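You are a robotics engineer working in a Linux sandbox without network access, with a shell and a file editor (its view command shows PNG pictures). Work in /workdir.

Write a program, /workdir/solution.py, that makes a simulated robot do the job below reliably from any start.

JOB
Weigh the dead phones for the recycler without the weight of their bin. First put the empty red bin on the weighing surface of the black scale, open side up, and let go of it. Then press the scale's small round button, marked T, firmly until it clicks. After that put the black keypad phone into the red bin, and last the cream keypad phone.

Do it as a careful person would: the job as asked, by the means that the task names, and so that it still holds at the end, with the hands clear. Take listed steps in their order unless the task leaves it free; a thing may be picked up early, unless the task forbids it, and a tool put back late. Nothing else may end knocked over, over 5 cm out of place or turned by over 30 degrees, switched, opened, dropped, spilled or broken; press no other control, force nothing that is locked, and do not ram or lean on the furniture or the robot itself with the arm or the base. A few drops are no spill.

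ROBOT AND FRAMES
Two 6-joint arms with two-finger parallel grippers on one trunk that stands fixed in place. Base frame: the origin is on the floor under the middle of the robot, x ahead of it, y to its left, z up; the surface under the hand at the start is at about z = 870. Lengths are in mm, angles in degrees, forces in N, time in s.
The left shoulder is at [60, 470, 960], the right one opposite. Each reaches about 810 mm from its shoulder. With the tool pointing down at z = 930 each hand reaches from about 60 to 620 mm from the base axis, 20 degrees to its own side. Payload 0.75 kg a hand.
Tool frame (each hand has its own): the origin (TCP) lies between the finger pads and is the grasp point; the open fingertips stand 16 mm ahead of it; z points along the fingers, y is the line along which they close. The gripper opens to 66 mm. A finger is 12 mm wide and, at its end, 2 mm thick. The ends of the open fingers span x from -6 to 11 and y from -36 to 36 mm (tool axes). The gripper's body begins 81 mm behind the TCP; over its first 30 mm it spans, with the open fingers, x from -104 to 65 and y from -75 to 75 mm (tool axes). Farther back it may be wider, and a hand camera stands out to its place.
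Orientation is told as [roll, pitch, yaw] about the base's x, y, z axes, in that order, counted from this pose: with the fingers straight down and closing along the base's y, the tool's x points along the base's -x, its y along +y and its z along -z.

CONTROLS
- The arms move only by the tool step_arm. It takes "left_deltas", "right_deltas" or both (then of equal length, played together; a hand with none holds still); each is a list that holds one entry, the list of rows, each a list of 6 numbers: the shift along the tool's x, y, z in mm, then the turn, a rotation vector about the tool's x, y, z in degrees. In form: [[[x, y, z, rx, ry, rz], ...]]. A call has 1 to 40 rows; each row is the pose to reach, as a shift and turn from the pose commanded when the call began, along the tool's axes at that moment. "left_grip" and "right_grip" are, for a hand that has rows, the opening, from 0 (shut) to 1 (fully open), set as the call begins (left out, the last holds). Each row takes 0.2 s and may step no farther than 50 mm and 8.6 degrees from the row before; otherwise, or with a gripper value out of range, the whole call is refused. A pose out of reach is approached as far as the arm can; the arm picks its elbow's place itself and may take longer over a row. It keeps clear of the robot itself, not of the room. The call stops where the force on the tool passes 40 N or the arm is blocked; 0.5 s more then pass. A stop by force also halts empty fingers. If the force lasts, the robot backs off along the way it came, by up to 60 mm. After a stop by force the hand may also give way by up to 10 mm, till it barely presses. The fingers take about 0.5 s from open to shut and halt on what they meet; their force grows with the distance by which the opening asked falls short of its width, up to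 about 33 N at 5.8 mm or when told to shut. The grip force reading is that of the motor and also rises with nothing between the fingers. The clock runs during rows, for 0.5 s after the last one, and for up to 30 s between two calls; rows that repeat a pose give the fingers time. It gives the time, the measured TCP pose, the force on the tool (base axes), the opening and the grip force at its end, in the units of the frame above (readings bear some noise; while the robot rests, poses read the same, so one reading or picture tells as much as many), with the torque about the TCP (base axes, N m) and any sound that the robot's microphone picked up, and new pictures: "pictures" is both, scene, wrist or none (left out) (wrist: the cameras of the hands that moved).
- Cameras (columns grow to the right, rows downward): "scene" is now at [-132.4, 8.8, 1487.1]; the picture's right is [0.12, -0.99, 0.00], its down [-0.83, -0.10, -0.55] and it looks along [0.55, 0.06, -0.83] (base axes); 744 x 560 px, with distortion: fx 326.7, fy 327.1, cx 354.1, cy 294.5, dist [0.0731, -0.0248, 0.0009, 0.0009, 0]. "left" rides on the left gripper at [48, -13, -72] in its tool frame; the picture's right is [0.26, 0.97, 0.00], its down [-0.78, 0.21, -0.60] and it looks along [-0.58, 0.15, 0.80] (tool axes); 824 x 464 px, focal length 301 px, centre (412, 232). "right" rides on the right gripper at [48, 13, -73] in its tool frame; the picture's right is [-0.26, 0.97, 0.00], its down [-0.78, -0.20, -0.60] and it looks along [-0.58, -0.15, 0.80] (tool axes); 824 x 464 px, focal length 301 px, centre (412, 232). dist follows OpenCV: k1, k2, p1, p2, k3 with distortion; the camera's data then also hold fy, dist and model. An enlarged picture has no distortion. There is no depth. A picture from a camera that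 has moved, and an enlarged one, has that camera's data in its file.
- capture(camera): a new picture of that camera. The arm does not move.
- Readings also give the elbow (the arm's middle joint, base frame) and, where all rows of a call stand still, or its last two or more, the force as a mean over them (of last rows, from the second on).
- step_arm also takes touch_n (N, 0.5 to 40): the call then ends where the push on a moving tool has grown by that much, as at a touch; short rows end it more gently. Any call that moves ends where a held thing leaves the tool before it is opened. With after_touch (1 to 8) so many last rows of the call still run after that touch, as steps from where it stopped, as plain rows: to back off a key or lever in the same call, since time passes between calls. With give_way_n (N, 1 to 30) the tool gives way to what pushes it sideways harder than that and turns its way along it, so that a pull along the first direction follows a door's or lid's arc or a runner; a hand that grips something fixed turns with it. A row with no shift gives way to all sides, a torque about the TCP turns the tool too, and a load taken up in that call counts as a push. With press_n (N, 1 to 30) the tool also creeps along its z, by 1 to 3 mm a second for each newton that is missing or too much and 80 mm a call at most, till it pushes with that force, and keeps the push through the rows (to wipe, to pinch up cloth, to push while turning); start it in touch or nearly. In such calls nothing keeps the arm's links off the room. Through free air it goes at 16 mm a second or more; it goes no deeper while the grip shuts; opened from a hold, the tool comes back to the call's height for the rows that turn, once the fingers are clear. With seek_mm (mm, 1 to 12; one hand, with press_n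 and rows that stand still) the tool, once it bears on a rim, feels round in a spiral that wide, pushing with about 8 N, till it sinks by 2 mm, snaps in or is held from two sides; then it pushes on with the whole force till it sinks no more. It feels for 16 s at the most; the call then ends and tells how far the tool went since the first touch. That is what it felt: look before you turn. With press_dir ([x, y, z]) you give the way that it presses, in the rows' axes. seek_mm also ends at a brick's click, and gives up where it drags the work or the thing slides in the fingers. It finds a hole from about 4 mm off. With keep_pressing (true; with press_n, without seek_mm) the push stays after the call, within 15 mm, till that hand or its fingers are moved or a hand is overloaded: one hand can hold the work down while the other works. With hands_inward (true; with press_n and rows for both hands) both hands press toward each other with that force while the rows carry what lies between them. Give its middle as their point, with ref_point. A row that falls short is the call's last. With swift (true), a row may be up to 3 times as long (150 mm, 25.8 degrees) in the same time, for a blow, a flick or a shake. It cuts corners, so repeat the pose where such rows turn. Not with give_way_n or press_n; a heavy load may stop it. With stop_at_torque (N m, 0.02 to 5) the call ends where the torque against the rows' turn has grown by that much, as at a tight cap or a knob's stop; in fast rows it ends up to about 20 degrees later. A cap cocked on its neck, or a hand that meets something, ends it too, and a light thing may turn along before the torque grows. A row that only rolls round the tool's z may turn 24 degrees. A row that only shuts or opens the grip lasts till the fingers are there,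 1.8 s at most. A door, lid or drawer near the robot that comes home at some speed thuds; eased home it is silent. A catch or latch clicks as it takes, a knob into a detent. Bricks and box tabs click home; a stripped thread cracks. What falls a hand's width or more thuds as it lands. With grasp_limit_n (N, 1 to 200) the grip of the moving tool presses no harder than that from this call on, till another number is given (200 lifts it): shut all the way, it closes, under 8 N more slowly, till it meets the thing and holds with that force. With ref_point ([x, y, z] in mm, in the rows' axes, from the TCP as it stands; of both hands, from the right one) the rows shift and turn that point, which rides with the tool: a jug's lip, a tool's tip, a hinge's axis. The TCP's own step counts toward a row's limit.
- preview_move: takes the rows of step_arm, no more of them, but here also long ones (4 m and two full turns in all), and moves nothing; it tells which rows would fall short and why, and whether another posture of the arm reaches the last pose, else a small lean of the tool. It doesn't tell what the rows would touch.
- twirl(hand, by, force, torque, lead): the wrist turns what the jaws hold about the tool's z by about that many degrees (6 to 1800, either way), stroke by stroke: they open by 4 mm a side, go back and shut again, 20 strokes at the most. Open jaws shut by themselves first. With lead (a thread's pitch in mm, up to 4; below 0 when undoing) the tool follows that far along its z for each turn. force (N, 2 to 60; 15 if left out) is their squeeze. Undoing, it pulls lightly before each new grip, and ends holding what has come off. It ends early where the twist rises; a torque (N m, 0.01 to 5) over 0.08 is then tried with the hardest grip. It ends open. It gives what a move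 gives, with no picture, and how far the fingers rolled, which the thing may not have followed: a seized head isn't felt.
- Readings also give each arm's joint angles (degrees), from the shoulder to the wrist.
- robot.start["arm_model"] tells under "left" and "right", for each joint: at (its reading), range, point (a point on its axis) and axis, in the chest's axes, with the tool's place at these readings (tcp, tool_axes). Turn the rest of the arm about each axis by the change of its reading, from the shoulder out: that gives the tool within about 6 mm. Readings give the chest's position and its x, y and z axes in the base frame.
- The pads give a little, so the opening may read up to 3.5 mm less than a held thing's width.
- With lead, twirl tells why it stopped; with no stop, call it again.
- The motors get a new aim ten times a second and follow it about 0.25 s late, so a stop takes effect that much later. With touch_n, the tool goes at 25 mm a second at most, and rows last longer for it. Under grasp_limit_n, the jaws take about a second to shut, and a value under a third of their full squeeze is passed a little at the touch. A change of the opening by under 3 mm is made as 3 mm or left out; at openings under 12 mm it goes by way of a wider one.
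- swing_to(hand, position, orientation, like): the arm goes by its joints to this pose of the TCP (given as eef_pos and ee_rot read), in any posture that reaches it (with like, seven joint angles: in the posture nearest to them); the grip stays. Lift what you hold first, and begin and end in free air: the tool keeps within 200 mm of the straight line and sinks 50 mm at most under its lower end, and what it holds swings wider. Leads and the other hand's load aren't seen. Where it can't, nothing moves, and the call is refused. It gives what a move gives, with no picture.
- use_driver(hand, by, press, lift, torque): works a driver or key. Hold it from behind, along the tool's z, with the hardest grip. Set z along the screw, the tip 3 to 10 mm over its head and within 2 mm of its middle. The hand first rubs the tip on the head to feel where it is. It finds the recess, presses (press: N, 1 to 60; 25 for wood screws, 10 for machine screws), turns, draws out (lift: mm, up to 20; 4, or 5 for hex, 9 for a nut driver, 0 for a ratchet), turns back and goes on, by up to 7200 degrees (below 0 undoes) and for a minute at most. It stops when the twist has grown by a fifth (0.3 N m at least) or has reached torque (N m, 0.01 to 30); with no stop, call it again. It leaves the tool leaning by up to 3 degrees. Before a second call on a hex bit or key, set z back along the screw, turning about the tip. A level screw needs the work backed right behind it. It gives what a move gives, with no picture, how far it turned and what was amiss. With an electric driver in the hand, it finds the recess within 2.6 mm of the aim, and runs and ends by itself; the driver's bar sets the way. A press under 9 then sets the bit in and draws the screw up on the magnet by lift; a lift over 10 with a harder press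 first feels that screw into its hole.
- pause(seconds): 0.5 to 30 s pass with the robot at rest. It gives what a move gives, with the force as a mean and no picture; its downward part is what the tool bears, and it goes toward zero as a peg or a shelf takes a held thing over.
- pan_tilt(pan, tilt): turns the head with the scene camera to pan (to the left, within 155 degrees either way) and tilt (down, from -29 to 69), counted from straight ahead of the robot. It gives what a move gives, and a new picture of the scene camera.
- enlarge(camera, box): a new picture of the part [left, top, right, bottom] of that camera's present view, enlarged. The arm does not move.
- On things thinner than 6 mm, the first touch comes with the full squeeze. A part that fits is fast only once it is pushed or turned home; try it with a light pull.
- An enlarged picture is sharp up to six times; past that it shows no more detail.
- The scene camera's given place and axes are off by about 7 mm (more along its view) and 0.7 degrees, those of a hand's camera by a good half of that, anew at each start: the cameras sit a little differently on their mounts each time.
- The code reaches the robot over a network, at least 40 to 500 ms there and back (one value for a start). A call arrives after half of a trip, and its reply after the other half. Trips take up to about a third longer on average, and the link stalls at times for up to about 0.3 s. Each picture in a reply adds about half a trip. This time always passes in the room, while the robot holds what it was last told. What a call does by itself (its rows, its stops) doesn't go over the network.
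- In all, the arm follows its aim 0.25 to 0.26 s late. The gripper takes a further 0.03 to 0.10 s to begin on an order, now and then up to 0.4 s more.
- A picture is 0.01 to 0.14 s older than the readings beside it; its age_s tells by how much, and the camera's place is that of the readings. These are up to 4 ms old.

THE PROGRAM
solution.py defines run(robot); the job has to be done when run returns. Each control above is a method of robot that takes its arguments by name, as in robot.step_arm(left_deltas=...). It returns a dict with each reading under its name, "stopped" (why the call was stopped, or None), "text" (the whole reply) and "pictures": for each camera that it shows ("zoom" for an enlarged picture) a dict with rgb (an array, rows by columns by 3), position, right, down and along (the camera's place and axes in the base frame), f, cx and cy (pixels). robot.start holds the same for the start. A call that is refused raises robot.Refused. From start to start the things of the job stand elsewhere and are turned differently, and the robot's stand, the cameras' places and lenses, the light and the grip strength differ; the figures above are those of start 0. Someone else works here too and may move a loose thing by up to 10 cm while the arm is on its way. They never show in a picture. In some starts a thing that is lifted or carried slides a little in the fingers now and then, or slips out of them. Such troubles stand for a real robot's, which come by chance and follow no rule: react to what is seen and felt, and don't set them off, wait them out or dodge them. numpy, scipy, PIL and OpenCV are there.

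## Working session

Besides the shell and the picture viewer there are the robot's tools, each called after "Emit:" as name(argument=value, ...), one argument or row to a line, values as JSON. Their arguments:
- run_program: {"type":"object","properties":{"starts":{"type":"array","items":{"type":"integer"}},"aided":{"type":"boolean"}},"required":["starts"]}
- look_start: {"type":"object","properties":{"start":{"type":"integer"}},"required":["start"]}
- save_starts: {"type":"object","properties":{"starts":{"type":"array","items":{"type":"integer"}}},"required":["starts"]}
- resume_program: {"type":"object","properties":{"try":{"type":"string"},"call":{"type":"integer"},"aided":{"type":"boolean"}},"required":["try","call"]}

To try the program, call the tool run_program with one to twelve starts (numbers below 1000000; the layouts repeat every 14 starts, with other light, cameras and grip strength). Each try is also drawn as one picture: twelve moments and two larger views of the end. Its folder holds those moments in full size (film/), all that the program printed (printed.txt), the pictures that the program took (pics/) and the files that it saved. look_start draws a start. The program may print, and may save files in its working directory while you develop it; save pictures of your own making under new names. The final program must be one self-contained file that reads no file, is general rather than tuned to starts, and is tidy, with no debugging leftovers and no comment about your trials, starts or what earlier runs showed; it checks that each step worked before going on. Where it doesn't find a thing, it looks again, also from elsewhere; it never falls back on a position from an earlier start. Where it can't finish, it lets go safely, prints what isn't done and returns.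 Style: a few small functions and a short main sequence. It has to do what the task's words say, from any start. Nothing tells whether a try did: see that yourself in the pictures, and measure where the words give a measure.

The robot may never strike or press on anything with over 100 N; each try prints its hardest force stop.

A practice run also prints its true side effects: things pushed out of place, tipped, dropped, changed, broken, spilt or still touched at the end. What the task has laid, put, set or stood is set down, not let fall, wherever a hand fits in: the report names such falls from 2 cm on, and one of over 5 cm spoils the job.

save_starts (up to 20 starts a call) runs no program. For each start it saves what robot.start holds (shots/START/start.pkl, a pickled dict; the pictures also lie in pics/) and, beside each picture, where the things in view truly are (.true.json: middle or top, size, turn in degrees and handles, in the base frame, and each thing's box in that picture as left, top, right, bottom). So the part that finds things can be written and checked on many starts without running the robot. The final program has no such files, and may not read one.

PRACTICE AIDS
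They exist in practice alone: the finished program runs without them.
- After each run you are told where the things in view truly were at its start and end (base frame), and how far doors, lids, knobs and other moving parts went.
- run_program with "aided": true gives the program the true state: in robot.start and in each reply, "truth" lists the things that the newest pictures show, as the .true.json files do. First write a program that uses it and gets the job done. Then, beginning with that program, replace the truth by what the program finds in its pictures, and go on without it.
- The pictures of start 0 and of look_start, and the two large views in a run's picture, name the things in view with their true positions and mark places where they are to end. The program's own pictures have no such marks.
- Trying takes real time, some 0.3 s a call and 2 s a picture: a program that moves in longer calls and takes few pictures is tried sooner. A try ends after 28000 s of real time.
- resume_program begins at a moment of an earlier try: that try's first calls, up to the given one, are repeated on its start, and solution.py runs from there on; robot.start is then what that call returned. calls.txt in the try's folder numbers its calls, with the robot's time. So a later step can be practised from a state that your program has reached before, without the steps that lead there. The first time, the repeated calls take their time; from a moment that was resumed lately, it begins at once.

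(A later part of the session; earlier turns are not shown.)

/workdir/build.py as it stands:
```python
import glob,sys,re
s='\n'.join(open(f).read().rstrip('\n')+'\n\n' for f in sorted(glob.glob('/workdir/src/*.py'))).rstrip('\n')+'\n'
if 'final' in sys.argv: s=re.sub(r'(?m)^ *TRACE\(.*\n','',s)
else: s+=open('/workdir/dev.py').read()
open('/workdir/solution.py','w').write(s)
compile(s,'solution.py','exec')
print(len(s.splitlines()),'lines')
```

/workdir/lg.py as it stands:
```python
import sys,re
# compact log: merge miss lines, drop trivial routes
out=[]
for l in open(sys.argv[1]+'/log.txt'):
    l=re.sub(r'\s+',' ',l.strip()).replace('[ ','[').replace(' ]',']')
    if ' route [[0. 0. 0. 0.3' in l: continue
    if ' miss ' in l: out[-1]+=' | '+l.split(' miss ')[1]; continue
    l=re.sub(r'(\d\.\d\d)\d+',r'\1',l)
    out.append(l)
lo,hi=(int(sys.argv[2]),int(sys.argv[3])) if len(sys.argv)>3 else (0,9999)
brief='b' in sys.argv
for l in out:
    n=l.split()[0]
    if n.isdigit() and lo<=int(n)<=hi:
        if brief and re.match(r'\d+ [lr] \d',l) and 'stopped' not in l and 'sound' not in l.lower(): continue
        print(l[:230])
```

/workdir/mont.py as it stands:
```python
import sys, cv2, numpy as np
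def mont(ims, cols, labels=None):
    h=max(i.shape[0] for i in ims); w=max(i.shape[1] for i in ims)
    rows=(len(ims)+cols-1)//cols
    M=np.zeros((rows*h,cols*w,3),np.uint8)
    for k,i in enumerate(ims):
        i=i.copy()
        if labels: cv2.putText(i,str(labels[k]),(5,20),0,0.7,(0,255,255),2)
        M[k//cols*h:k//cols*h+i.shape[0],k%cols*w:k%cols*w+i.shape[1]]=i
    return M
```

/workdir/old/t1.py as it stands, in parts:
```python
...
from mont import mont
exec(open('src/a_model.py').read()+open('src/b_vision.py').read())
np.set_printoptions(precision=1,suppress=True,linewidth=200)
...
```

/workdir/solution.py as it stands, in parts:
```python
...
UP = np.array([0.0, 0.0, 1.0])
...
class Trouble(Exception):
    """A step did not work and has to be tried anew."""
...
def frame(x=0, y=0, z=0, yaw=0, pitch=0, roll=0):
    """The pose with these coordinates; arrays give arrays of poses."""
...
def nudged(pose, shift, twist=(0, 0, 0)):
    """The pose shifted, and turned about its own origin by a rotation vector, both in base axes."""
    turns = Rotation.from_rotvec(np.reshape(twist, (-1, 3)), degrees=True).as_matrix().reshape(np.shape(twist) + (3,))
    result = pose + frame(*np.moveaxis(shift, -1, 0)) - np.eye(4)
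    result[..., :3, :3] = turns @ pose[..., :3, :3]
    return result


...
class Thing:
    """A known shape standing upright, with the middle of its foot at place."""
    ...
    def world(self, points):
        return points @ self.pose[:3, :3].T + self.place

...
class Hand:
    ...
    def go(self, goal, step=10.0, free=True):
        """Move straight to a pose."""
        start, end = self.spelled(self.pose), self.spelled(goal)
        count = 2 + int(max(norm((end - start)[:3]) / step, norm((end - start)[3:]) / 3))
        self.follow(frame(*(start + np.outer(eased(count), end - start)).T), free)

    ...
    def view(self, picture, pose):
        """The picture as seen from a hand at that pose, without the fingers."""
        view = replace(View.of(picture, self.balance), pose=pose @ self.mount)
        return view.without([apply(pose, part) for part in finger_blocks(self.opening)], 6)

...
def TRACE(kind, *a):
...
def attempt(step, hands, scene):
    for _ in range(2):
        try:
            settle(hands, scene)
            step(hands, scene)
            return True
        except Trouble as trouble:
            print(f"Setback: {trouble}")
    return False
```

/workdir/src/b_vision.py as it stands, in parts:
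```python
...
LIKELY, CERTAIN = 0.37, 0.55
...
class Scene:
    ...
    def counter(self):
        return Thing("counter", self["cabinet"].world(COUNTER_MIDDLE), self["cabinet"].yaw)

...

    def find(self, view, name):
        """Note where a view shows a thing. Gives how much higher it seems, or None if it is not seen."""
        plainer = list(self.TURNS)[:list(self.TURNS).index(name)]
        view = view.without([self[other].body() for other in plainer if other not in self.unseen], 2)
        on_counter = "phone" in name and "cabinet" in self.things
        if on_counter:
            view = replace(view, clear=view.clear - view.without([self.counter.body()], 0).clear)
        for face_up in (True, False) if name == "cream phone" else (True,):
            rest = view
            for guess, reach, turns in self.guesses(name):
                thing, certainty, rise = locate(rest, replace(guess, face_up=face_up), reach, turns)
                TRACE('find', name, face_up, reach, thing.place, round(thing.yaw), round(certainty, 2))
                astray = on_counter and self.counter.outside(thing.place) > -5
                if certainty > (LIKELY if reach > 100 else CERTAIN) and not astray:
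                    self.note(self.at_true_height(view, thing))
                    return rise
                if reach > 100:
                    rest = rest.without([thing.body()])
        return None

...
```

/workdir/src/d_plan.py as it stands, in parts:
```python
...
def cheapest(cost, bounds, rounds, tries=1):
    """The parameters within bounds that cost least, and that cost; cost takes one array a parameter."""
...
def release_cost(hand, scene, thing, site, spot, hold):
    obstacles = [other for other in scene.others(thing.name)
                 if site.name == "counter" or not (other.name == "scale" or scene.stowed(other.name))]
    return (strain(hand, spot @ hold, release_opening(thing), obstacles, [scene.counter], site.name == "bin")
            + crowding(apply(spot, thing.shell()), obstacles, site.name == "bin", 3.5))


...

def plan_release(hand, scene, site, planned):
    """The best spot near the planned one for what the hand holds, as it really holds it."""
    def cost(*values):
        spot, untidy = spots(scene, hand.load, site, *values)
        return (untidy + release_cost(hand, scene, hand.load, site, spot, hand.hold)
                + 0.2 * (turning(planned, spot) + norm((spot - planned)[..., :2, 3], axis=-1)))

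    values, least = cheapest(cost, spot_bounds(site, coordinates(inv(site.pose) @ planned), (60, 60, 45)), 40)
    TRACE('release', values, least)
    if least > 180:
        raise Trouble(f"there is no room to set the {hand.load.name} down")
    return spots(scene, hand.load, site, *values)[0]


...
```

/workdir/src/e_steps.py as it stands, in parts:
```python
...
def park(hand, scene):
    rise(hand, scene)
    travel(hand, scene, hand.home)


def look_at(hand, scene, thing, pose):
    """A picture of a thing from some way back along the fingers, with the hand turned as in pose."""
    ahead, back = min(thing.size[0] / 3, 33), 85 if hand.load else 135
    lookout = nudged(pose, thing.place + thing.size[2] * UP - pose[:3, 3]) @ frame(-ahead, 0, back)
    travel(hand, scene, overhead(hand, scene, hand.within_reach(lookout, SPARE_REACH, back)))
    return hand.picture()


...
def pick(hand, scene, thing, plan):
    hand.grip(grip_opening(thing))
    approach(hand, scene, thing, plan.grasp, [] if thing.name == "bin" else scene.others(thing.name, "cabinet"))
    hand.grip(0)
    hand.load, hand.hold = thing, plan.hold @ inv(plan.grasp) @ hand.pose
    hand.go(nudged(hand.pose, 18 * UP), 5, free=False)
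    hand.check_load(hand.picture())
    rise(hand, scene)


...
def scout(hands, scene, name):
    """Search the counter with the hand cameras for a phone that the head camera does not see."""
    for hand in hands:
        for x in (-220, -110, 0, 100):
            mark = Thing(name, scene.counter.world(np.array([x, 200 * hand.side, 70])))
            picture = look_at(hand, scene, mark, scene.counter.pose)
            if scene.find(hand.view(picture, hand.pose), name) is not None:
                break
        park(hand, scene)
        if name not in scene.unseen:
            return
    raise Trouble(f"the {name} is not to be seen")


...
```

```bash
cd /workdir && python lg.py runs/015_start39 0 999 b | grep -v route | cut -c1-175
```

```text
10 SURVEY {'bin': (535, 182, 870, 89), 'scale': (488, -19, 870, -3), 'cabin': (750, -57, 870, -3), 'stamp': (318, -234, 870, -12), 'cream': (389, -256, 870, 123)}
10 PLAN bin left 11 hold [-72. 0. 50. 90. 26.4 0.] grasp [534.3 110. 920. 179.1 26.4 0.] scale [22. -0. 18. -0. 0. 0.]
16 confirm bin [-0. -0. 0.] 0.82
16 sight left bin moved [13.3 -15.4 12. -4. -3.3 -4.4] score 0.88 fit 1.00 prior [0. 0. 0.] [0. 0. 0.]
19 sight left bin moved [-3.5 1.7 0.7 -0.6 0.4 -0.5] score 0.87 fit 1.00 prior [2.6 -4.6 -7.9] [-3. 4.5 4.2]
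21 sight left bin moved [-1.1 -0.9 0.1 -0.5 -0. -0.] score 0.73 fit 1.00 prior [6.2 -2.1 -9.1] [-2.7 4.9 4.8]
27 release [80.7 16.8 -3.4 8.2 7.3] 1.00
41 SURVEY {'bin': (509, -31, 888, -7), 'scale': (487, -17, 870, -4), 'cabin': (749, -57, 870, -3), 'stamp': (320, -235, 870, 0), 'cream': (389, -256, 870, 123)}
41 seat [0.7 -13.3 0.] -2.91
47 SURVEY {'bin': (509, -31, 888, -7), 'scale': (487, -17, 870, -4), 'cabin': (749, -57, 870, -3), 'stamp': (321, -235, 870, 0), 'cream': (389, -256, 870, 123)}
52 confirm bin [0.4 0.4 0.] 0.11
52 sight right display moved [-3.7 15.8 -11.4 1.2 3.9 2.7] score 0.81 fit 1.00 prior [6.1 -1. -9.1] [0. 0. 0.]
55 sight right display moved [0.4 5.1 -4.4 -1.1 0.8 -0.5] score 0.72 fit 1.00 prior [0.1 -9.2 -1.8] [-2.9 -3.7 -1.1]
57 sight right display moved [-1.4 0.1 -0.4 -0.1 -0.7 -0.] score 0.69 fit 0.98 prior [-0.3 -14.7 2.1] [-2.5 -4.6 -0.1]
69 SURVEY {'bin': (509, -31, 888, -7), 'scale': (487, -17, 870, -4), 'cabin': (750, -57, 870, -3), 'stamp': (321, -235, 870, 0), 'cream': (389, -256, 870, 123)}
71 sight right bin moved [3.6 -5.8 7. 0.2 -2. -0.4] score 0.87 fit 0.92 prior [1.5 -15. 2.4] [-2.4 -3.9 0.1]
71 in bin black phone 2 4366 2
73 sight right bin moved [3.6 3. -2.2 -0.4 -0.6 -0.6] score 0.88 fit 0.92 prior [5.1 -10.9 -3.] [-1.7 -2. -0.1]
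73 in bin black phone 0 4570 0
75 sight right bin moved [-1.1 2.1 -0.1 0.5 0.1 0.7] score 0.87 fit 0.99 prior [3.6 -16.4 -1.2] [-1. -1.4 0.2]
75 in bin black phone 3 4500 3
82 SURVEY {'bin': (509, -31, 888, -7), 'scale': (487, -16, 870, -4), 'cabin': (749, -57, 870, -3), 'stamp': (321, -235, 870, 0), 'cream': (389, -256, 870, 123)}
84 find black phone True 310 [339.7 267.4 870.] -1 0.55
84 find black phone True 310 [408.8 -59.7 870.] 105 0.09
84 find black phone True 310 [863.5 163.5 870.] 91 0.33
84 find black phone True 310 [726.3 168.9 870.] 0 0.04
84 SCOUT None None
86 find black phone True 310 [720.7 132.7 870.] 15 0.13
86 find black phone True 310 [515.4 80. 870.] 15 0.02
86 find black phone True 310 [699.3 148.8 870.] 45 0.1
86 find black phone True 310 [448.4 271.2 870.] 0 0.49
86 SCOUT None None
88 find black phone True 310 [719.7 144.6 870.] 14 0.11
88 find black phone True 310 [569.4 49.7 870.] 0 0.32
88 find black phone True 310 [575.1 78.1 870.] 15 0.04
88 find black phone True 310 [790.5 169.8 870.] 0 0.02
88 SCOUT None None
90 find black phone True 310 [732.8 154.3 870.] 13 0.16
90 find black phone True 310 [710.7 171.2 870.] 45 0.07
90 find black phone True 310 [721. 193. 870.] 60 0.01
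90 find black phone True 310 [797.9 154.2 870.] 0 0.0
90 SCOUT None None
93 find black phone True 310 [358.2 -225.4 870.] 165 0.04
93 find black phone True 310 [364. -172.5 870.] 135 0.01
93 find black phone True 310 [449. -93.4 870.] 150 0.04
93 find black phone True 310 [729.8 197.6 870.] 30 0.0
93 SCOUT None None
95 SCOUT 5.45 Thing(name='black phone', place=array([525.8, -181. , 870.]), yaw=np.float64(126.56), face_up=True)
96 PLAN black phone right 43 hold [-9.4 0. 3.2 0. -22.6 -0.3] grasp [531.4 -188.5 873.2 126.6 -22.6 -0.3] bin [12.1 -14.6 10.7 60.2 5.5 -0.]
101 confirm black phone [-5.1 -0.2 0.] 0.67
101 sight right black phone moved [-5.2 -0.2 4.4 1.3 1.8 -1.1] score 0.73 fit 0.96 prior [4. -15.3 -0.5] [-1.7 -1.4 -0.2]
104 sight right black phone moved [4. 0.1 -4.4 0.1 -0.7 0.6] score 0.66 fit 1.00 prior [3.6 -13.4 -6.5] [-1. 0.6 -1.5]
106 sight right black phone moved [-1. -0.2 1.2 0. -0.6 0.8] score 0.62 fit 0.96 prior [4.8 -16.4 -1.9] [-1.2 -0.3 -1.6]
111 load right black phone moved [0.7 -0.2 -0.4 -0.5 -0.5 -0.4] score 0.52 fit 0.60 prior [3.4 -15.7 -3.] [-1.2 -1.3 -1.6]
114 load right black phone moved [-0.1 0.2 -1. 0.4 2. 0.4] score 0.54 fit 0.88 prior [3.4 -15.7 -3.] [-1.2 -1.3 -1.6]
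114 sight right bin moved [-36. -5.6 -4.4 6.5 5.3 -1.5] score 0.67 fit 0.19 prior [3.4 -15.7 -3.] [-1.2 -1.3 -1.6]
114 release [-35.8 -157.3 129.4 -0. 0.] 5.70
116 load right black phone moved [-0.4 0.1 -0.4 0. 0.8 0.] score 0.56 fit 0.73 prior [3.4 -15.7 -3.] [-1.2 -1.3 -1.6]
123 find scale True 20 [480.5 -0.2 870.] -9 0.61
127 SURVEY {'bin': (486, -16, 888, 15), 'scale': (481, 0, 870, -9), 'cabin': (749, -56, 870, -3), 'stamp': (321, -235, 870, 0), 'cream': (389, -256, 870, 123), 'black': (516, 
129 sight right bin moved [-1.3 -4.7 -2.1 -2.1 -0. -0.3] score 0.83 fit 0.97 prior [3.4 -15.7 -3.] [-1.2 -1.3 -1.6]
129 in bin black phone 14 4186 14
131 sight right bin moved [-0.3 -3.6 2. -0.5 -0.1 -0.2] score 0.87 fit 0.96 prior [5.9 -14.2 -1.1] [-0.9 -1.3 0.4]
131 in bin black phone 10 4145 10
133 sight right bin moved [1.3 5.2 -1.4 0.1 -0.5 0.3] score 0.83 fit 0.99 prior [6.2 -11.4 -3.1] [-0.7 -1.1 0.9]
133 in bin black phone 6 4277 6
136 find scale True 20 [480.6 -0.4 870.] -9 0.61
140 SURVEY {'bin': (486, -16, 888, 15), 'scale': (481, 0, 870, -9), 'cabin': (749, -56, 870, -3), 'stamp': (321, -235, 870, 0), 'cream': (389, -256, 870, 123)}
140 PLAN bin right 7 hold [-72. 0. 50. -90. 20.2 0.] grasp [416.8 -34.8 938. -74.7 20.2 -0.] scale [22. 0. 18. -0. 0. 0.]
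145 confirm bin [-0.2 0.1 0.] 0.77
145 sight right bin moved [4.3 0.1 2.3 0.1 0.2 0.6] score 0.88 fit 1.00 prior [7.9 -15.2 -0.8] [-1.1 -0.7 0.8]
148 sight right bin moved [0.2 -0.1 -0.2 -0.1 0. -0.2] score 0.88 fit 0.99 prior [2.4 -14.5 -3.] [-1.6 -1. 0.7]
150 sight right bin moved [0.4 0. 0.1 -0.2 -0.2 -0.] score 0.75 fit 0.99 prior [2.3 -14.9 -2.7] [-1.5 -1. 0.8]
156 release [80.7 16.8 -3.4 8.2 7.3] 1.04
169 SURVEY {'bin': (500, -5, 888, -8), 'scale': (481, -1, 870, -9), 'cabin': (749, -56, 870, -3), 'stamp': (323, -235, 870, 0), 'cream': (389, -256, 870, 123)}
169 seat [-2.9 -1.2 -0.] 0.69
171 find black phone True 310 [342.2 267.3 870.] -1 0.56
171 find black phone True 310 [405.1 -34.6 870.] 90 0.13
171 find black phone True 310 [722.7 140.9 870.] 16 0.12
171 find black phone True 310 [556.9 113.5 870.] 0 0.05
171 SCOUT None None
173 find black phone True 310 [507.9 116.3 870.] 30 0.06
173 find black phone True 310 [714.6 134.5 870.] 15 0.11
173 find black phone True 310 [496.1 169.5 870.] 75 0.0
173 find black phone True 310 [597.5 128.9 870.] 75 0.03
173 SCOUT None None
175 find black phone True 310 [563.2 102.2 870.] 0 0.11
175 find black phone True 310 [725.5 135.9 870.] 15 0.09
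175 find black phone True 310 [704.2 153.2 870.] 46 0.11
175 find black phone True 310 [791.1 169. 870.] 0 0.02
175 SCOUT None None
177 find black phone True 310 [718.7 144.9 870.] 15 0.09
177 find black phone True 310 [783.7 154.8 870.] 0 0.0
177 find black phone True 310 [702.4 155. 870.] 45 0.06
177 find black phone True 310 [602.9 93.9 870.] 90 0.02
177 SCOUT None None
180 find black phone True 310 [545.4 -201. 870.] 44 0.58
180 SCOUT -1.02 Thing(name='black phone', place=array([545.4, -201. , 870.]), yaw=np.float64(43.79), face_up=True)
181 PLAN black phone right 35 hold [8.1 0. 2.3 0. -11.1 0.] grasp [551.3 -195.4 872.3 43.8 -11.1 0.] bin [8.1 -15.2 15.8 55.6 -12.7 0.]
186 confirm black phone [31.8 116.7 0.] 0.05
186 sight right black phone moved [0.6 -5.5 1. -2.9 -0.3 -0.4] score 0.33 fit 0.30 prior [2.4 -15.3 -2.5] [-1.5 -0.7 1.]
193 SURVEY {'bin': (500, -5, 888, -8), 'scale': (481, 0, 870, -9), 'cabin': (749, -56, 870, -3), 'stamp': (321, -235, 870, 0), 'cream': (389, -256, 870, 123), 'black': (545, -
199 SURVEY {'bin': (500, -5, 888, -8), 'scale': (481, -1, 870, -9), 'cabin': (749, -56, 870, -3), 'stamp': (321, -235, 870, 0), 'cream': (389, -256, 870, 123), 'black': (545, 
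```

View /workdir/runs/015_start39/film.png

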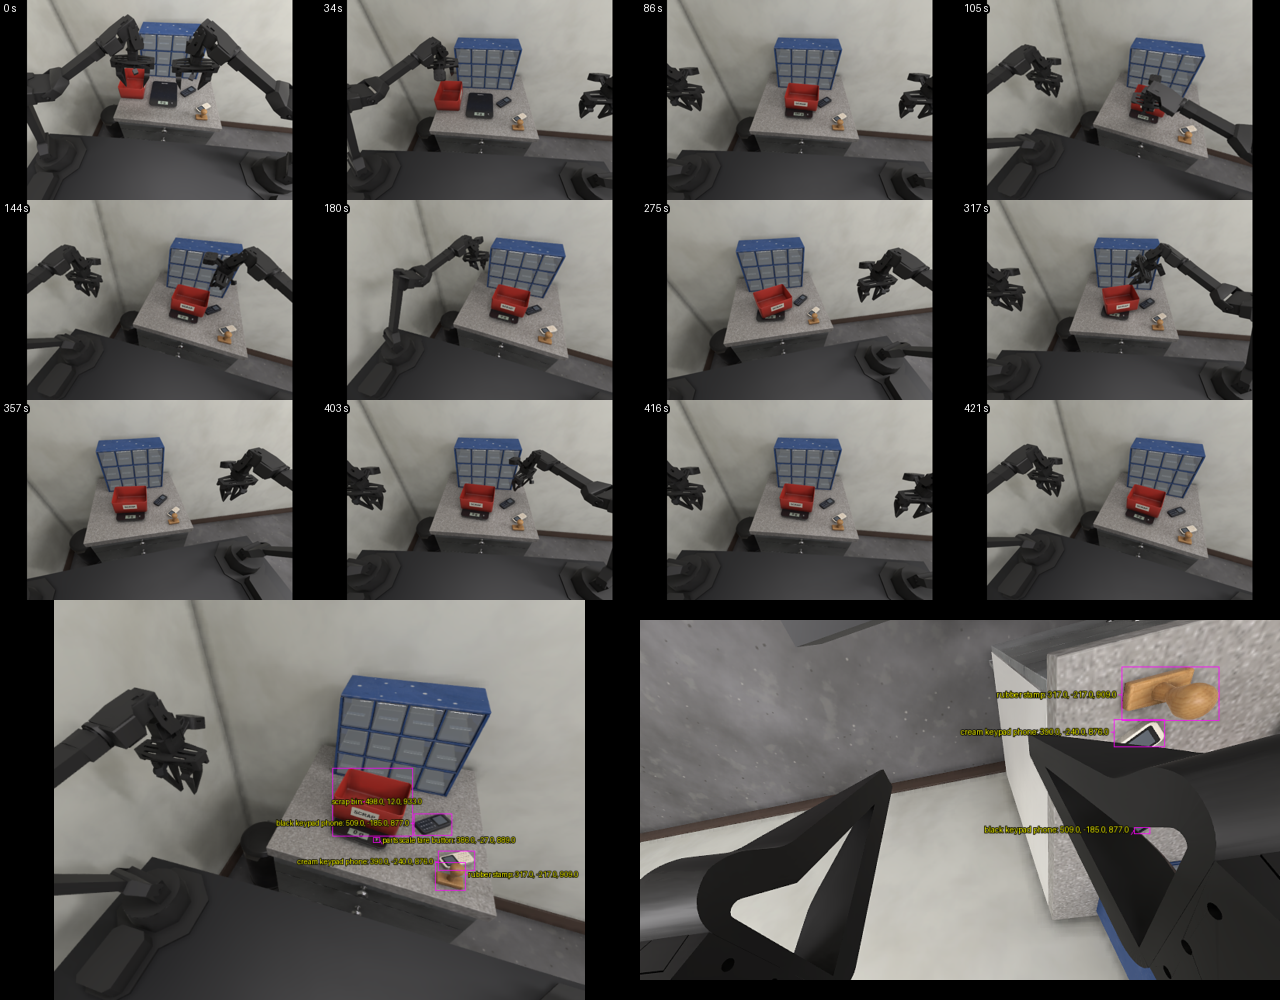

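```bash
cd /workdir && python lg.py runs/015_start39 96 118 | cut -c1-200; ls runs/015_start39 | tr '\n' ' '; ls runs/015_start39/pics | grep png | tr '\n' ' '; grep PLAN runs/014_start39/log.txt
```

```text
96 r 15 t 201.2 [257.1, -426.3, 1082.0] F [11.9, 4.8, 6.7] o 0.0 | [1.2 -1.1 0.7] [0.4 0.2 -0.1]
96 PLAN black phone right 43 hold [-9.4 0. 3.2 0. -22.6 -0.3] grasp [531.4 -188.5 873.2 126.6 -22.6 -0.3] bin [12.1 -14.6 10.7 60.2 5.5 -0.]
97 r 3 t 210.2 [257.0, -426.5, 1081.9] F [0.0, 0.2, -2.4] o 65.7
98 r 34 t 217.7 [542.9, -240.2, 1020.0] F [-28.5, -7.4, -10.3] o 65.7 | [-2.9 6.6 -1.6] [0.1 0.8 0.3]
101 confirm black phone [-5.1 -0.2 0.] 0.67
101 sight right black phone moved [-5.2 -0.2 4.4 1.3 1.8 -1.1] score 0.73 fit 0.96 prior [4. -15.3 -0.5] [-1.7 -1.4 -0.2]
102 r 8 t 222.6 [526.3, -177.4, 1017.6] F [-2.8, -1.2, -8.4] o 65.7 | [0.4 1.4 -10.] [-0.9 0.8 -0.3]
103 r 7 t 224.7 [528.5, -177.5, 971.9] F [-15.3, -8.4, -2.0] o 65.7 | [0.5 -0. 4.9] [0.2 -0.4 0.2]
104 sight right black phone moved [4. 0.1 -4.4 0.1 -0.7 0.6] score 0.66 fit 1.00 prior [3.6 -13.4 -6.5] [-1. 0.6 -1.5]
105 r 6 t 227.2 [528.6, -172.7, 924.2] F [-24.2, -12.4, -3.7] o 65.7 | [0.9 1.4 -0.2] [0. -0.6 -0.2]
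106 sight right black phone moved [-1. -0.2 1.2 0. -0.6 0.8] score 0.62 fit 0.96 prior [4.8 -16.4 -1.9] [-1.2 -0.3 -1.6]
107 r 2 t 229.1 [528.3, -175.2, 914.9] F [-19.9, -9.1, -1.4] o 65.7 | [-1.2 -0.3 -0.5] [0.2 0.2 0.4]
108 r 5 t 230.7 [529.6, -175.4, 890.8] F [3.8, 0.9, 6.6] o 65.7 | [-0. -0.6 -1.8] [-0.1 0.3 -0.2]
109 r 3 t 232.2 [529.9, -175.5, 890.6] F [16.2, 6.0, 10.2] o 46.1
110 r 5 t 233.9 [531.4, -175.7, 906.6] F [20.3, 10.0, -3.8] o 46.1 | [1.5 -0.3 -2.] [-0.3 0.1 -0.]
111 load right black phone moved [0.7 -0.2 -0.4 -0.5 -0.5 -0.4] score 0.52 fit 0.60 prior [3.4 -15.7 -3.] [-1.2 -1.3 -1.6]
112 r 18 t 238.9 [527.8, -178.5, 1017.3] F [25.4, 11.3, 4.7] o 46.1 | [-0.4 -0.7 -6.8] [-0.3 1.2 -0.2]
113 r 19 t 243.4 [465.6, -71.8, 1069.1] F [-20.6, -19.6, -13.6] o 46.1 | [1.5 -1.5 3.3] [0.1 -0.3 -0.]
114 load right black phone moved [-0.1 0.2 -1. 0.4 2. 0.4] score 0.54 fit 0.88 prior [3.4 -15.7 -3.] [-1.2 -1.3 -1.6]
114 sight right bin moved [-36. -5.6 -4.4 6.5 5.3 -1.5] score 0.67 fit 0.19 prior [3.4 -15.7 -3.] [-1.2 -1.3 -1.6]
114 release [-35.8 -157.3 129.4 -0. 0.] 5.70
115 r 20 t 249.4 [518.6, -199.2, 1023.4] F [-24.1, -7.6, -9.6] o 46.1 | [0.1 0.3 -0.8] [0.1 0.3 -0.1]
116 load right black phone moved [-0.4 0.1 -0.4 0. 0.8 0.] score 0.56 fit 0.73 prior [3.4 -15.7 -3.] [-1.2 -1.3 -1.6]
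117 r 3 t 251.4 [519.8, -198.7, 1011.3] F [-10.9, -3.4, -1.9] o 46.1 | [1.1 0.4 2.1] [0.2 -0.5 0.]
118 r 22 t 256.4 [520.0, -196.1, 891.4] F [-26.1, -11.6, 1.1] o 46.1 | [-0.7 1.6 1.4] [-0.2 -0.6 0.1]
calls.txt film film.png log.pkl log.txt o016_sight.jpg o019_sight.jpg o021_sight.jpg o052_sight.jpg o055_sight.jpg o057_sight.jpg o071_sight.jpg o073_sight.jpg o075_sight.jpg o101_sight.jpg o104_sight.jpg o106_sight.jpg o111_load.jpg o114_load.jpg o114_sight.jpg o116_load.jpg o129_sight.jpg o131_sight.jpg o133_sight.jpg o145_sight.jpg o148_sight.jpg o150_sight.jpg o186_sight.jpg pics printed.txt solution.py 000_left.png 000_right.png 000_scene.png 002_left.png 005_right.png 006_scene.png 007_zoom.png 008_scene.png 009_zoom.png 010_scene.png 011_zoom.png 016_left.png 017_scene.png 018_zoom.png 022_left.png 024_left.png 030_left.png 037_left.png 045_scene.png 046_zoom.png 047_scene.png 048_zoom.png 049_scene.png 050_zoom.png 051_scene.png 052_zoom.png 053_scene.png 054_zoom.png 055_scene.png 056_zoom.png 060_right.png 061_scene.png 062_zoom.png 065_right.png 068_right.png 077_scene.png 078_zoom.png 079_scene.png 080_zoom.png 081_scene.png 082_zoom.png 084_right.png 087_right.png 089_right.png 092_scene.png 093_zoom.png 094_scene.png 095_zoom.png 096_scene.png 097_zoom.png 099_left.png 102_left.png 104_left.png 107_left.png 111_right.png 113_right.png 118_right.png 119_scene.png 120_zoom.png 123_right.png 125_right.png 131_right.png 134_right.png 137_right.png 144_scene.png 145_zoom.png 146_scene.png 147_zoom.png 148_scene.png 149_zoom.png 151_right.png 153_right.png 156_right.png 158_scene.png 159_zoom.png 160_scene.png 161_zoom.png 162_scene.png 163_zoom.png 166_right.png 167_scene.png 168_zoom.png 171_right.png 173_right.png 178_right.png 182_right.png 189_scene.png 190_zoom.png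 191_scene.png 192_zoom.png 193_scene.png 194_zoom.png 196_left.png 198_left.png 200_left.png 202_left.png 206_right.png 210_right.png 211_scene.png 212_zoom.png 214_scene.png 215_zoom.png 216_scene.png 217_zoom.png 218_scene.png 219_zoom.png 220_scene.png 221_zoom.png 222_scene.png 223_zoom.png 224_scene.png 225_zoom.png 6 PLAN bin left 13 hold [-72.    0.   50.   90.   26.1  -0. ] grasp [532.9 109.4 920.  179.1  26.1   0. ] scale [22. -0. 18. -0.  0.  0.]
52 PLAN black phone right 47 hold [-11.5   0.    3.8 180.   17.3   2.6] grasp [ 527.9 -190.2  873.8  -51.3   17.3    2.6] bin [ -3.9 -29.   12.8  90.5   3.8   0. ]
81 PLAN cream phone right 21 hold [ -3.2   0.    3.    0.  -21.5  -0. ] grasp [ 391.1 -258.6  873.   123.   -21.5   -0. ] bin [  8.2 -16.9  17.7  56.7   0.9   0. ]
```

```bash
cd /workdir && python lg.py runs/015_start32 60 999 b | grep -v route | grep -v 'find black phone True 310.* 0\.[0-2]' | cut -c1-175
```

```text
67 SURVEY {'bin': (469, 33, 888, 180), 'scale': (448, 31, 870, -1), 'cabin': (705, 33, 870, 0), 'stamp': (289, -190, 870, 12), 'cream': (330, -96, 870, -179)}
69 sight left bin moved [-1.1 -2.1 2.7 0.2 0.4 -0.6] score 0.89 fit 0.85 prior [-9.8 -4.2 1.3] [0.1 1.3 1.4]
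69 in bin black phone 2 4683 2
71 sight left bin moved [-1.7 1.3 -2.8 -0.1 0.2 -0.1] score 0.86 fit 0.98 prior [-9.3 -3.8 -1.6] [-0.5 1.6 1.1]
71 in bin black phone 7 4812 7
73 sight left bin moved [-3.1 -2.2 1.3 0.6 0.7 -0.5] score 0.88 fit 1.00 prior [-10.3 -2.2 1.4] [-0.6 1.8 1.2]
73 in bin black phone 5 4584 5
76 find scale True 20 [447.7 31.1 870.] -1 0.64
80 SURVEY {'bin': (469, 33, 888, 180), 'scale': (448, 31, 870, -1), 'cabin': (705, 33, 870, 0), 'stamp': (289, -190, 870, 12), 'cream': (330, -96, 870, -179)}
82 find black phone True 310 [352.2 -1.8 870.] 90 0.4
82 SCOUT -4.42 Thing(name='black phone', place=array([352.2, -1.8, 870.]), yaw=np.float64(89.83), face_up=True)
83 relay 631.47 595.05 15.31
83 PLAN black phone left 595 hold [-8.7 0. 6.8 180. 30.7 8.] grasp [352.1 -10.5 876.8 -99. 30.7 8.] counter [-199.6 209.2 0. 80.8 0. 0.]
88 confirm black phone [8.8 65.9 0.] 0.19
88 sight left black phone moved [4.7 -3.6 0.5 0.6 -0.8 -0.7] score 0.26 fit 0.07 prior [-10.2 -2. -0.] [-1.1 2.5 0.6]
95 SURVEY {'bin': (469, 33, 888, 180), 'scale': (448, 31, 870, -1), 'cabin': (705, 33, 870, 0), 'stamp': (289, -190, 870, 12), 'cream': (330, -96, 870, -179), 'black': (352, -
97 sight left bin moved [5.1 0.2 1.2 -0.4 -1.9 0.] score 0.88 fit 0.97 prior [-10.2 -2. -0.] [-1.1 2.5 0.6]
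97 in bin black phone 5 4613 5
99 sight left bin moved [-2.4 1.8 -3. 0. 0.4 0.4] score 0.87 fit 0.99 prior [-12.6 -2.3 -3.1] [-1.1 0.6 1.]
99 in bin black phone 9 4732 9
101 sight left bin moved [-2.9 -1.5 1. 0.2 1.3 -0.4] score 0.90 fit 1.00 prior [-13.6 -1.9 0.6] [-0.7 1. 0.9]
101 in bin black phone 4 4720 4
108 SURVEY {'bin': (469, 33, 888, 180), 'scale': (448, 31, 870, -1), 'cabin': (705, 33, 870, 0), 'stamp': (289, -190, 870, 12), 'cream': (330, -96, 870, -179)}
110 find black phone True 310 [380.8 346.3 870.] -1 0.5
110 find black phone True 310 [803.3 247.6 870.] 91 0.32
110 SCOUT None None
112 find black phone True 310 [809.9 252.7 870.] 91 0.34
112 SCOUT None None
114 find black phone True 310 [818.4 252. 870.] 90 0.34
114 SCOUT None None
116 SCOUT None None
119 find black phone True 310 [219.4 -116.3 870.] 88 0.55
119 find black phone True 310 [215.7 -209.5 870.] 88 0.52
119 SCOUT None None
121 SCOUT None None
123 SCOUT 5.85 Thing(name='black phone', place=array([548.4, -154.6, 870.]), yaw=np.float64(159.62), face_up=True)
124 relay 92.14 61.70 17.41
124 PLAN black phone right 62 hold [-3.3 0. 4.3 180. -43.3 0.] grasp [551.5 -155.8 874.3 -0.4 -43.3 0.] counter [-200. 148.8 3.4 -125.7 3.6 0.]
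129 confirm black phone [9.1 100.7 0.] 0.30
129 sight right black phone moved [13.4 -5.7 8.4 1.1 0.9 -0.8] score 0.74 fit 0.98 prior [-14.4 -12.5 -1.8] [-0.5 0.3 -4.3]
132 sight right black phone moved [-0.7 -8.1 -4.5 0.2 -0.2 0.5] score 0.70 fit 1.00 prior [-1.3 -19.2 -8.1] [-1. 1.4 -5.4]
134 sight right black phone moved [-0.7 -0.8 1. 0. 0.3 -0.1] score 0.28 fit 0.09 prior [-5.3 -27.2 -3.7] [-0.6 1.1 -5.6]
142 SURVEY {'bin': (469, 33, 888, 180), 'scale': (448, 31, 870, -1), 'cabin': (705, 33, 870, 0), 'stamp': (289, -190, 870, 12), 'cream': (330, -96, 870, -179), 'black': (548, 
148 SURVEY {'bin': (469, 33, 888, 180), 'scale': (448, 31, 870, -1), 'cabin': (705, 33, 870, 0), 'stamp': (289, -190, 870, 12), 'cream': (330, -96, 870, -179), 'black': (548, 
```

```bash
cd /workdir/runs/015_start39 && python ../../mm.py 2 pics/118_right.png pics/120_zoom.png pics/123_right.png pics/125_right.png pics/131_right.png o114_sight.jpg 2>&1 | tail -2; ls -la /workdir/v/a.jpg; cat ../../mm.py
```

```text
-rw-r--r-- 1 agent agent 245911 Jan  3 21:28 /workdir/v/a.jpg
import sys,cv2
from mont import mont
fs=sys.argv[2:]; ims=[cv2.imread(f) for f in fs]
M=mont(ims,int(sys.argv[1]),[f.split('/')[1][4:]+'/'+f.split('/')[-1][:-4] if f.count('/')>1 else f for f in fs])
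s=min(1,1700/M.shape[1]); cv2.imwrite('v/a.jpg',cv2.resize(M,None,fx=s,fy=s,interpolation=cv2.INTER_AREA))
```

```bash
cd /workdir && R=runs/015_start39 && python mm.py 2 $R/pics/118_right.png $R/pics/120_zoom.png $R/pics/123_right.png $R/pics/125_right.png $R/pics/131_right.png $R/o114_sight.jpg
```

```text
(no output)
```

View /workdir/v/a.jpg

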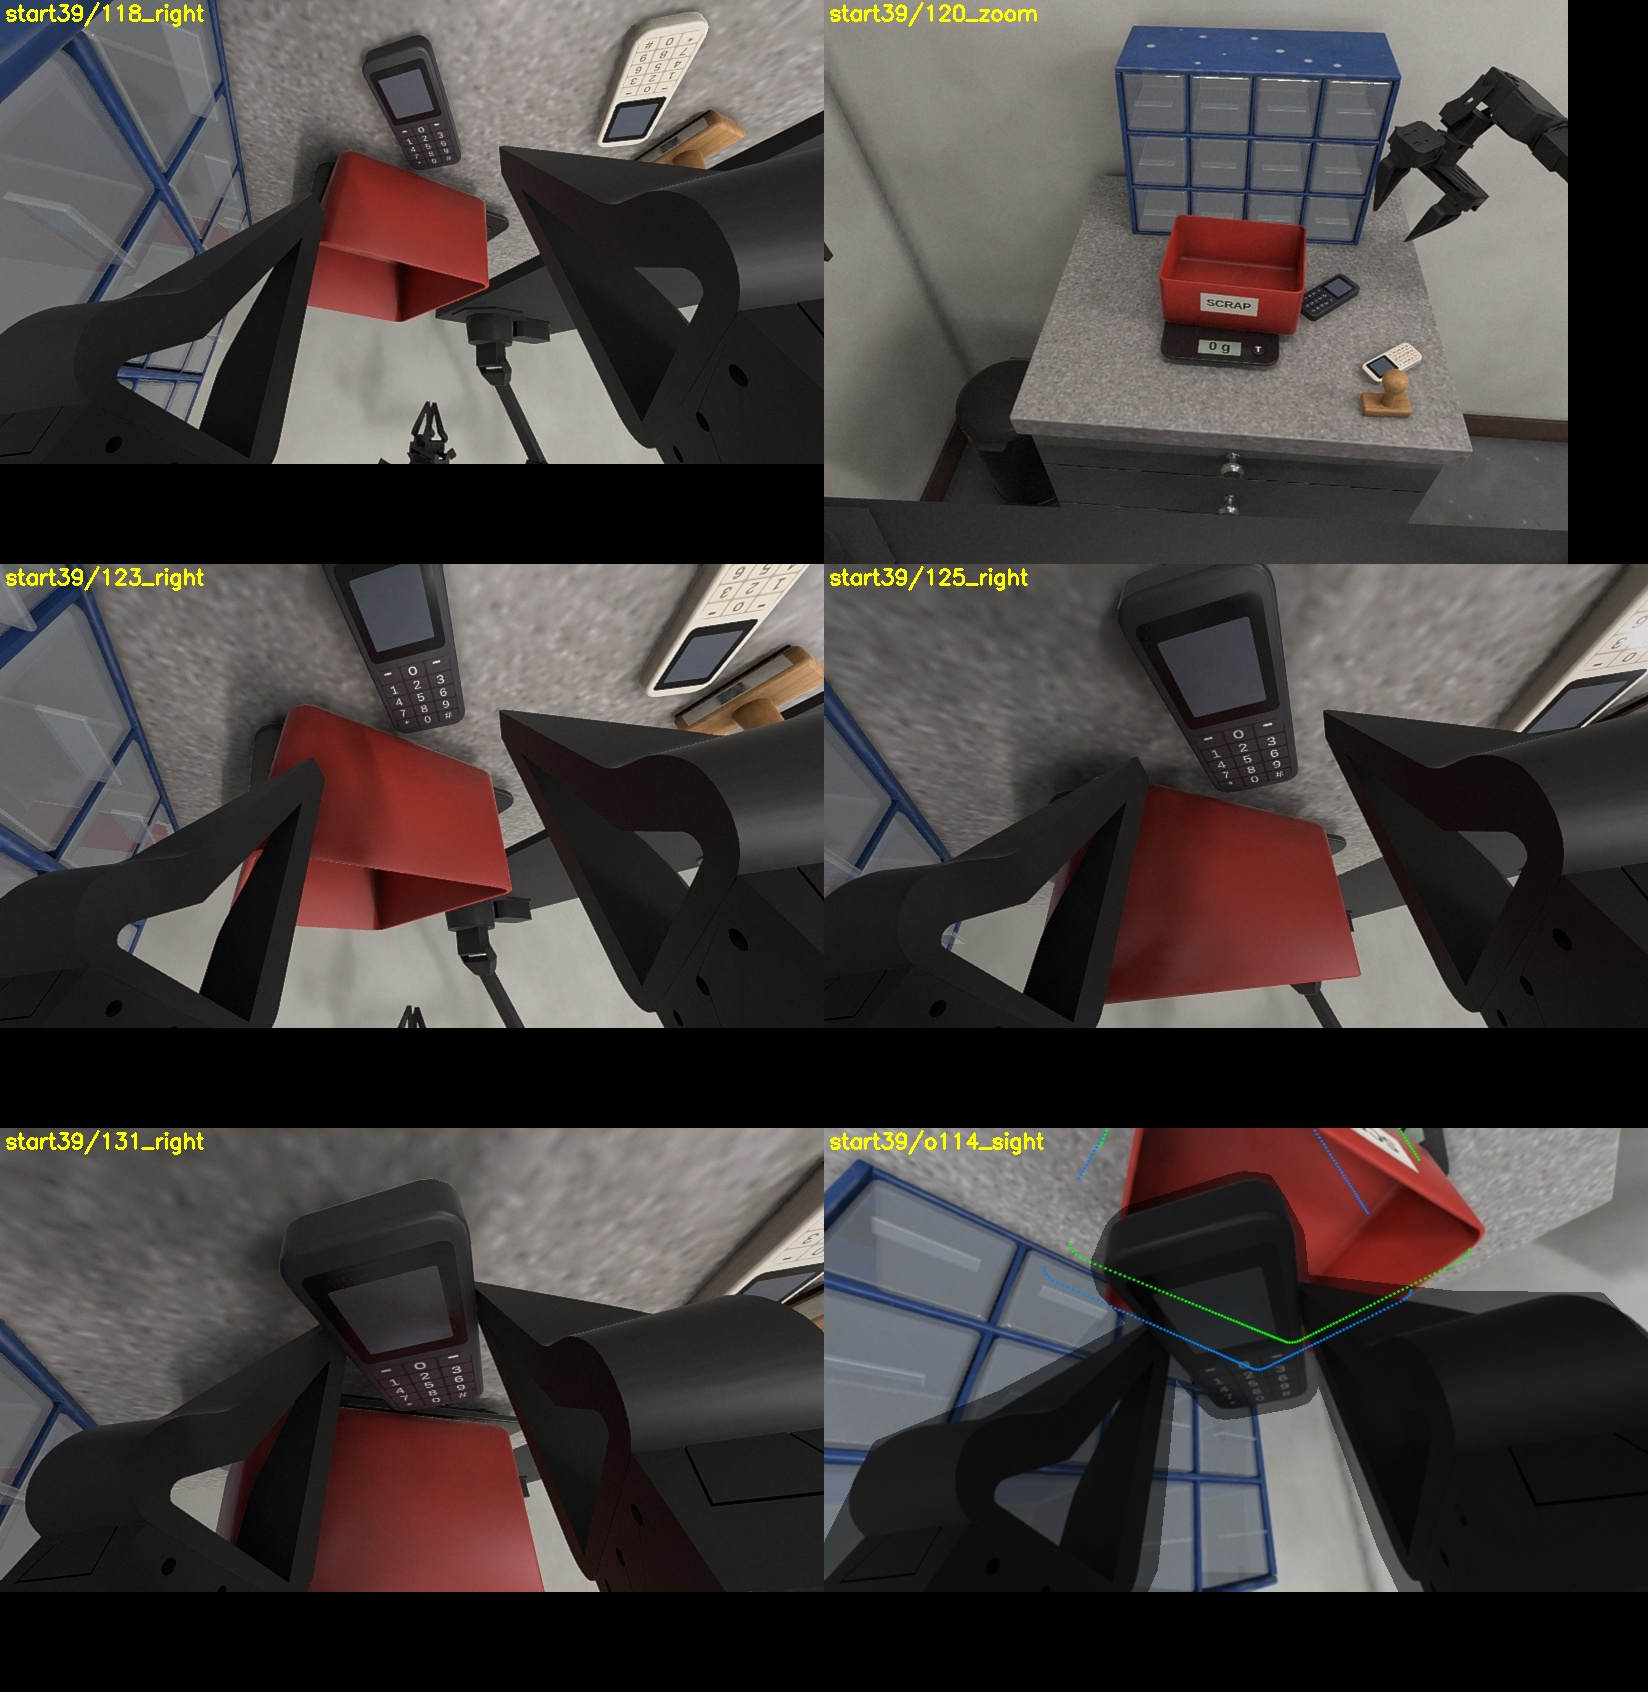

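```bash
cd /workdir && python - <<'E'
def sub(p,a,b):
    s=open(p).read(); assert s.count(a)==1,(p,a); open(p,'w').write(s.replace(a,b))
sub('src/d_plan.py','''def plan_release(hand''','''def plan_withdrawal(hand, scene):
    """The pose to which a hand slides its load so that it can rise clear of what stands or juts out beside it."""
    def cost(x, y):
        spot = frame(x, y) @ hand.pose @ inv(hand.hold)
        return 0.6 * np.hypot(x, y) + release_cost(hand, scene, hand.load, scene.counter, spot, hand.hold)

    shift, least = cheapest(cost, [(-35, 35)] * 2, 20)
    TRACE('withdraw', shift, least)
    return frame(*shift, 3) @ hand.pose


def plan_release(hand''')
sub('src/e_steps.py','''    hand.go(nudged(hand.pose, 18 * UP), 5, free=False)
''','''    hand.go(plan_withdrawal(hand, scene), 5, free=False)
    hand.go(nudged(hand.pose, 16 * UP), 5, free=False)
''')
sub('src/e_steps.py','''    for hand in hands:
        for x in (-220, -110, 0, 100):
            mark = Thing(name, scene.counter.world(np.array([x, 200 * hand.side, 70])))
            picture = look_at(hand, scene, mark, scene.counter.pose)
            if scene.find(hand.view(picture, hand.pose), name) is not None:
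                break
        park(hand, scene)
        if name not in scene.unseen:
            return
    raise Trouble(f"the {name} is not to be seen")
''','''    views = []
    for hand in hands:
        for x in (-220, -110, 0, 100):
            mark = Thing(name, scene.counter.world(np.array([x, 200 * hand.side, 70])))
            picture = look_at(hand, scene, mark, scene.counter.pose)
            views.append(hand.view(picture, hand.pose))
        park(hand, scene)
    if all(scene.find(view, name, least) is None for least in (0.65, CERTAIN, LIKELY) for view in views):
        raise Trouble(f"the {name} is not to be seen")
''')
sub('src/b_vision.py','def find(self, view, name):','def find(self, view, name, least=LIKELY):')
sub('src/b_vision.py','if certainty > (LIKELY if reach > 100 else CERTAIN) and not astray:','if certainty > (least if reach > 100 else CERTAIN) and not astray:')
E
tail -26 solution.py > force.py; sed -i 's/for _ in range(2):/for _ in range(3):/' force.py; head -3 force.py
python build.py && cat force.py >> solution.py && python -c "import solution"
```

```text
        _pickle.dump(_LOG, open("log.pkl", "wb"))

# forced test: head camera cannot see the black phone; putting the cream phone in the bin always fails
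1240 lines
```

Emit:
run_program(
  starts=[39,32],
)

```text
start 39: the program ran to its end; ended at 200 s after 102 calls; force stops 0; side effects: none; picture: runs/016_start39/film.png
truly, at the start (base frame, mm): scrap bin middle [530.0, 199.0, 915.0], turned 180.0 degrees; parts scale pan top [503.0, -4.0, 888.0], turned -92.0 degrees; parts scale tare button middle [397.0, -55.0, 889.0], slid to -0.0 (shut 0.0, open 2.0); black keypad phone middle [520.0, -164.0, 877.0], turned -141.0 degrees; cream keypad phone middle [390.0, -240.0, 876.0], turned 33.0 degrees; rubber stamp middle [317.0, -217.0, 909.0], turned 90.0 degrees; parts scale middle [485.0, -3.0, 879.0], turned -92.0 degrees
truly, at the end (base frame, mm): scrap bin middle [506.0, -10.0, 933.0], turned 85.0 degrees; parts scale tare button middle [397.0, -55.0, 889.0], slid to -0.0 (shut 0.0, open 2.0); black keypad phone middle [520.0, -164.0, 877.0], turned -141.0 degrees; cream keypad phone middle [390.0, -240.0, 876.0], turned 33.0 degrees; rubber stamp middle [317.0, -217.0, 909.0], turned 90.0 degrees
truly, parts that move: parts scale tare button slides from 0 (shut) to 2 (open) mm: -0 at the start, -0 to 2 on the way, -0 at the end; top left parts cabinet drawer slides from 0 (shut) to 125 (open) mm: 0 at the start, 0 to 0 on the way, 0 at the end; middle left parts cabinet drawer slides from 0 (shut) to 125 (open) mm: 0 at the start, 0 to 0 on the way, 0 at the end; top second parts cabinet drawer slides from 0 (shut) to 125 (open) mm: 0 at the start, 0 to 0 on the way, 0 at the end; middle second parts cabinet drawer slides from 0 (shut) to 125 (open) mm: 0 at the start, 0 to 0 on the way, 0 at the end; bottom left parts cabinet drawer slides from 0 (shut) to 125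 (open) mm: 0 at the start, 0 to 0 on the way, 0 at the end; bottom second parts cabinet drawer slides from 0 (shut) to 125 (open) mm: 0 at the start, 0 to 0 on the way, 0 at the end; top third parts cabinet drawer slides from 0 (shut) to 125 (open) mm: 0 at the start, 0 to 0 on the way, 0 at the end
"solution.py", line 1236, in run
    _run(_Proxy(robot))
    ~~~~^^^^^^^^^^^^^^^
  File "solution.py", line 1172, in run
    if not attempt(step, hands, scene):
           ~~~~~~~^^^^^^^^^^^^^^^^^^^^
  File "solution.py", line 1262, in attempt
    step(hands, scene)
    ~~~~^^^^^^^^^^^^^^
  File "solution.py", line 1116, in stow
    scout(hands, scene, name)
    ~~~~~^^^^^^^^^^^^^^^^^^^^
  File "solution.py", line 1101, in scout
    if all(scene.find(view, name, least) is None for least in (0.65, CERTAIN, LIKELY) for view in views):
       ~~~^^^^^^^^^^^^^^^^^^^^^^^^^^^^^^^^^^^^^^^^^^^^^^^^^^^^^^^^^^^^^^^^^^^^^^^^^^^^^^^^^^^^^^^^^^^^^^
  File "solution.py", line 1101, in <genexpr>
    if all(scene.find(view, name, least) is None for least in (0.65, CERTAIN, LIKELY) for view in views):
           ~~~~~~~~~~^^^^^^^^^^^^^^^^^^^
TypeError: _ff() takes 3 positional arguments but 4 were given

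start 32: the program ran to its end; ended at 174 s after 99 calls; force stops 0; side effects: none; picture: runs/016_start32/film.png
truly, at the start (base frame, mm): scrap bin middle [502.0, 250.0, 915.0], turned -153.0 degrees; parts scale pan top [479.0, 38.0, 888.0], turned -89.0 degrees; parts scale tare button middle [375.0, -18.0, 889.0], slid to -0.0 (shut 0.0, open 2.0); black keypad phone middle [554.0, -133.0, 877.0], turned -108.0 degrees; cream keypad phone middle [346.0, -90.0, 876.0], turned 91.0 degrees; rubber stamp middle [303.0, -183.0, 909.0], turned 93.0 degrees; parts scale middle [461.0, 38.0, 879.0], turned -89.0 degrees; top left parts cabinet drawer middle [714.0, 187.0, 1104.0], slid to 0.0 (shut 0.0, open 125.0); top second parts cabinet drawer middle [715.0, 90.0, 1104.0], slid to 0.0 (shut 0.0, open 125.0); middle left parts cabinet drawer middle [714.0, 187.0, 1007.0], slid to 0.0 (shut 0.0, open 125.0); top right parts cabinet drawer middle [717.0, -104.0, 1104.0], slid to 0.0 (shut 0.0, open 125.0)
truly, at the end (base frame, mm): scrap bin middle [483.0, 42.0, 933.0], turned -89.0 degrees; parts scale tare button middle [375.0, -18.0, 889.0], slid to -0.0 (shut 0.0, open 2.0); black keypad phone middle [554.0, -133.0, 877.0], turned -108.0 degrees; cream keypad phone middle [346.0, -90.0, 876.0], turned 91.0 degrees; rubber stamp middle [303.0, -183.0, 909.0], turned 93.0 degrees
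truly, parts that move: parts scale tare button slides from 0 (shut) to 2 (open) mm: -0 at the start, -0 to 2 on the way, -0 at the end; top left parts cabinet drawer slides from 0 (shut) to 125 (open) mm: 0 at the start, 0 to 0 on the way, 0 at the end; top second parts cabinet drawer slides from 0 (shut) to 125 (open) mm: 0 at the start, 0 to 0 on the way, 0 at the end; middle left parts cabinet drawer slides from 0 (shut) to 125 (open) mm: 0 at the start, 0 to 0 on the way, 0 at the end; top right parts cabinet drawer slides from 0 (shut) to 125 (open) mm: 0 at the start, 0 to 0 on the way, 0 at the end; middle second parts cabinet drawer slides from 0 (shut) to 125 (open) mm: 0 at the start, 0 to 0 on the way, 0 at the end; bottom left parts cabinet drawer slides from 0 (shut) to 125 (open) mm: 0 at the start, 0 to 0 on the way, 0 at the end; top third parts cabinet drawer slides from 0 (shut) to 125 (open) mm: 0 at the start, 0 to 0 on the way, 0 at the end
"solution.py", line 1236, in run
    _run(_Proxy(robot))
    ~~~~^^^^^^^^^^^^^^^
  File "solution.py", line 1172, in run
    if not attempt(step, hands, scene):
           ~~~~~~~^^^^^^^^^^^^^^^^^^^^
  File "solution.py", line 1262, in attempt
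    step(hands, scene)
    ~~~~^^^^^^^^^^^^^^
  File "solution.py", line 1116, in stow
    scout(hands, scene, name)
    ~~~~~^^^^^^^^^^^^^^^^^^^^
  File "solution.py", line 1101, in scout
    if all(scene.find(view, name, least) is None for least in (0.65, CERTAIN, LIKELY) for view in views):
       ~~~^^^^^^^^^^^^^^^^^^^^^^^^^^^^^^^^^^^^^^^^^^^^^^^^^^^^^^^^^^^^^^^^^^^^^^^^^^^^^^^^^^^^^^^^^^^^^^
  File "solution.py", line 1101, in <genexpr>
    if all(scene.find(view, name, least) is None for least in (0.65, CERTAIN, LIKELY) for view in views):
           ~~~~~~~~~~^^^^^^^^^^^^^^^^^^^
TypeError: _ff() takes 3 positional arguments but 4 were given
```

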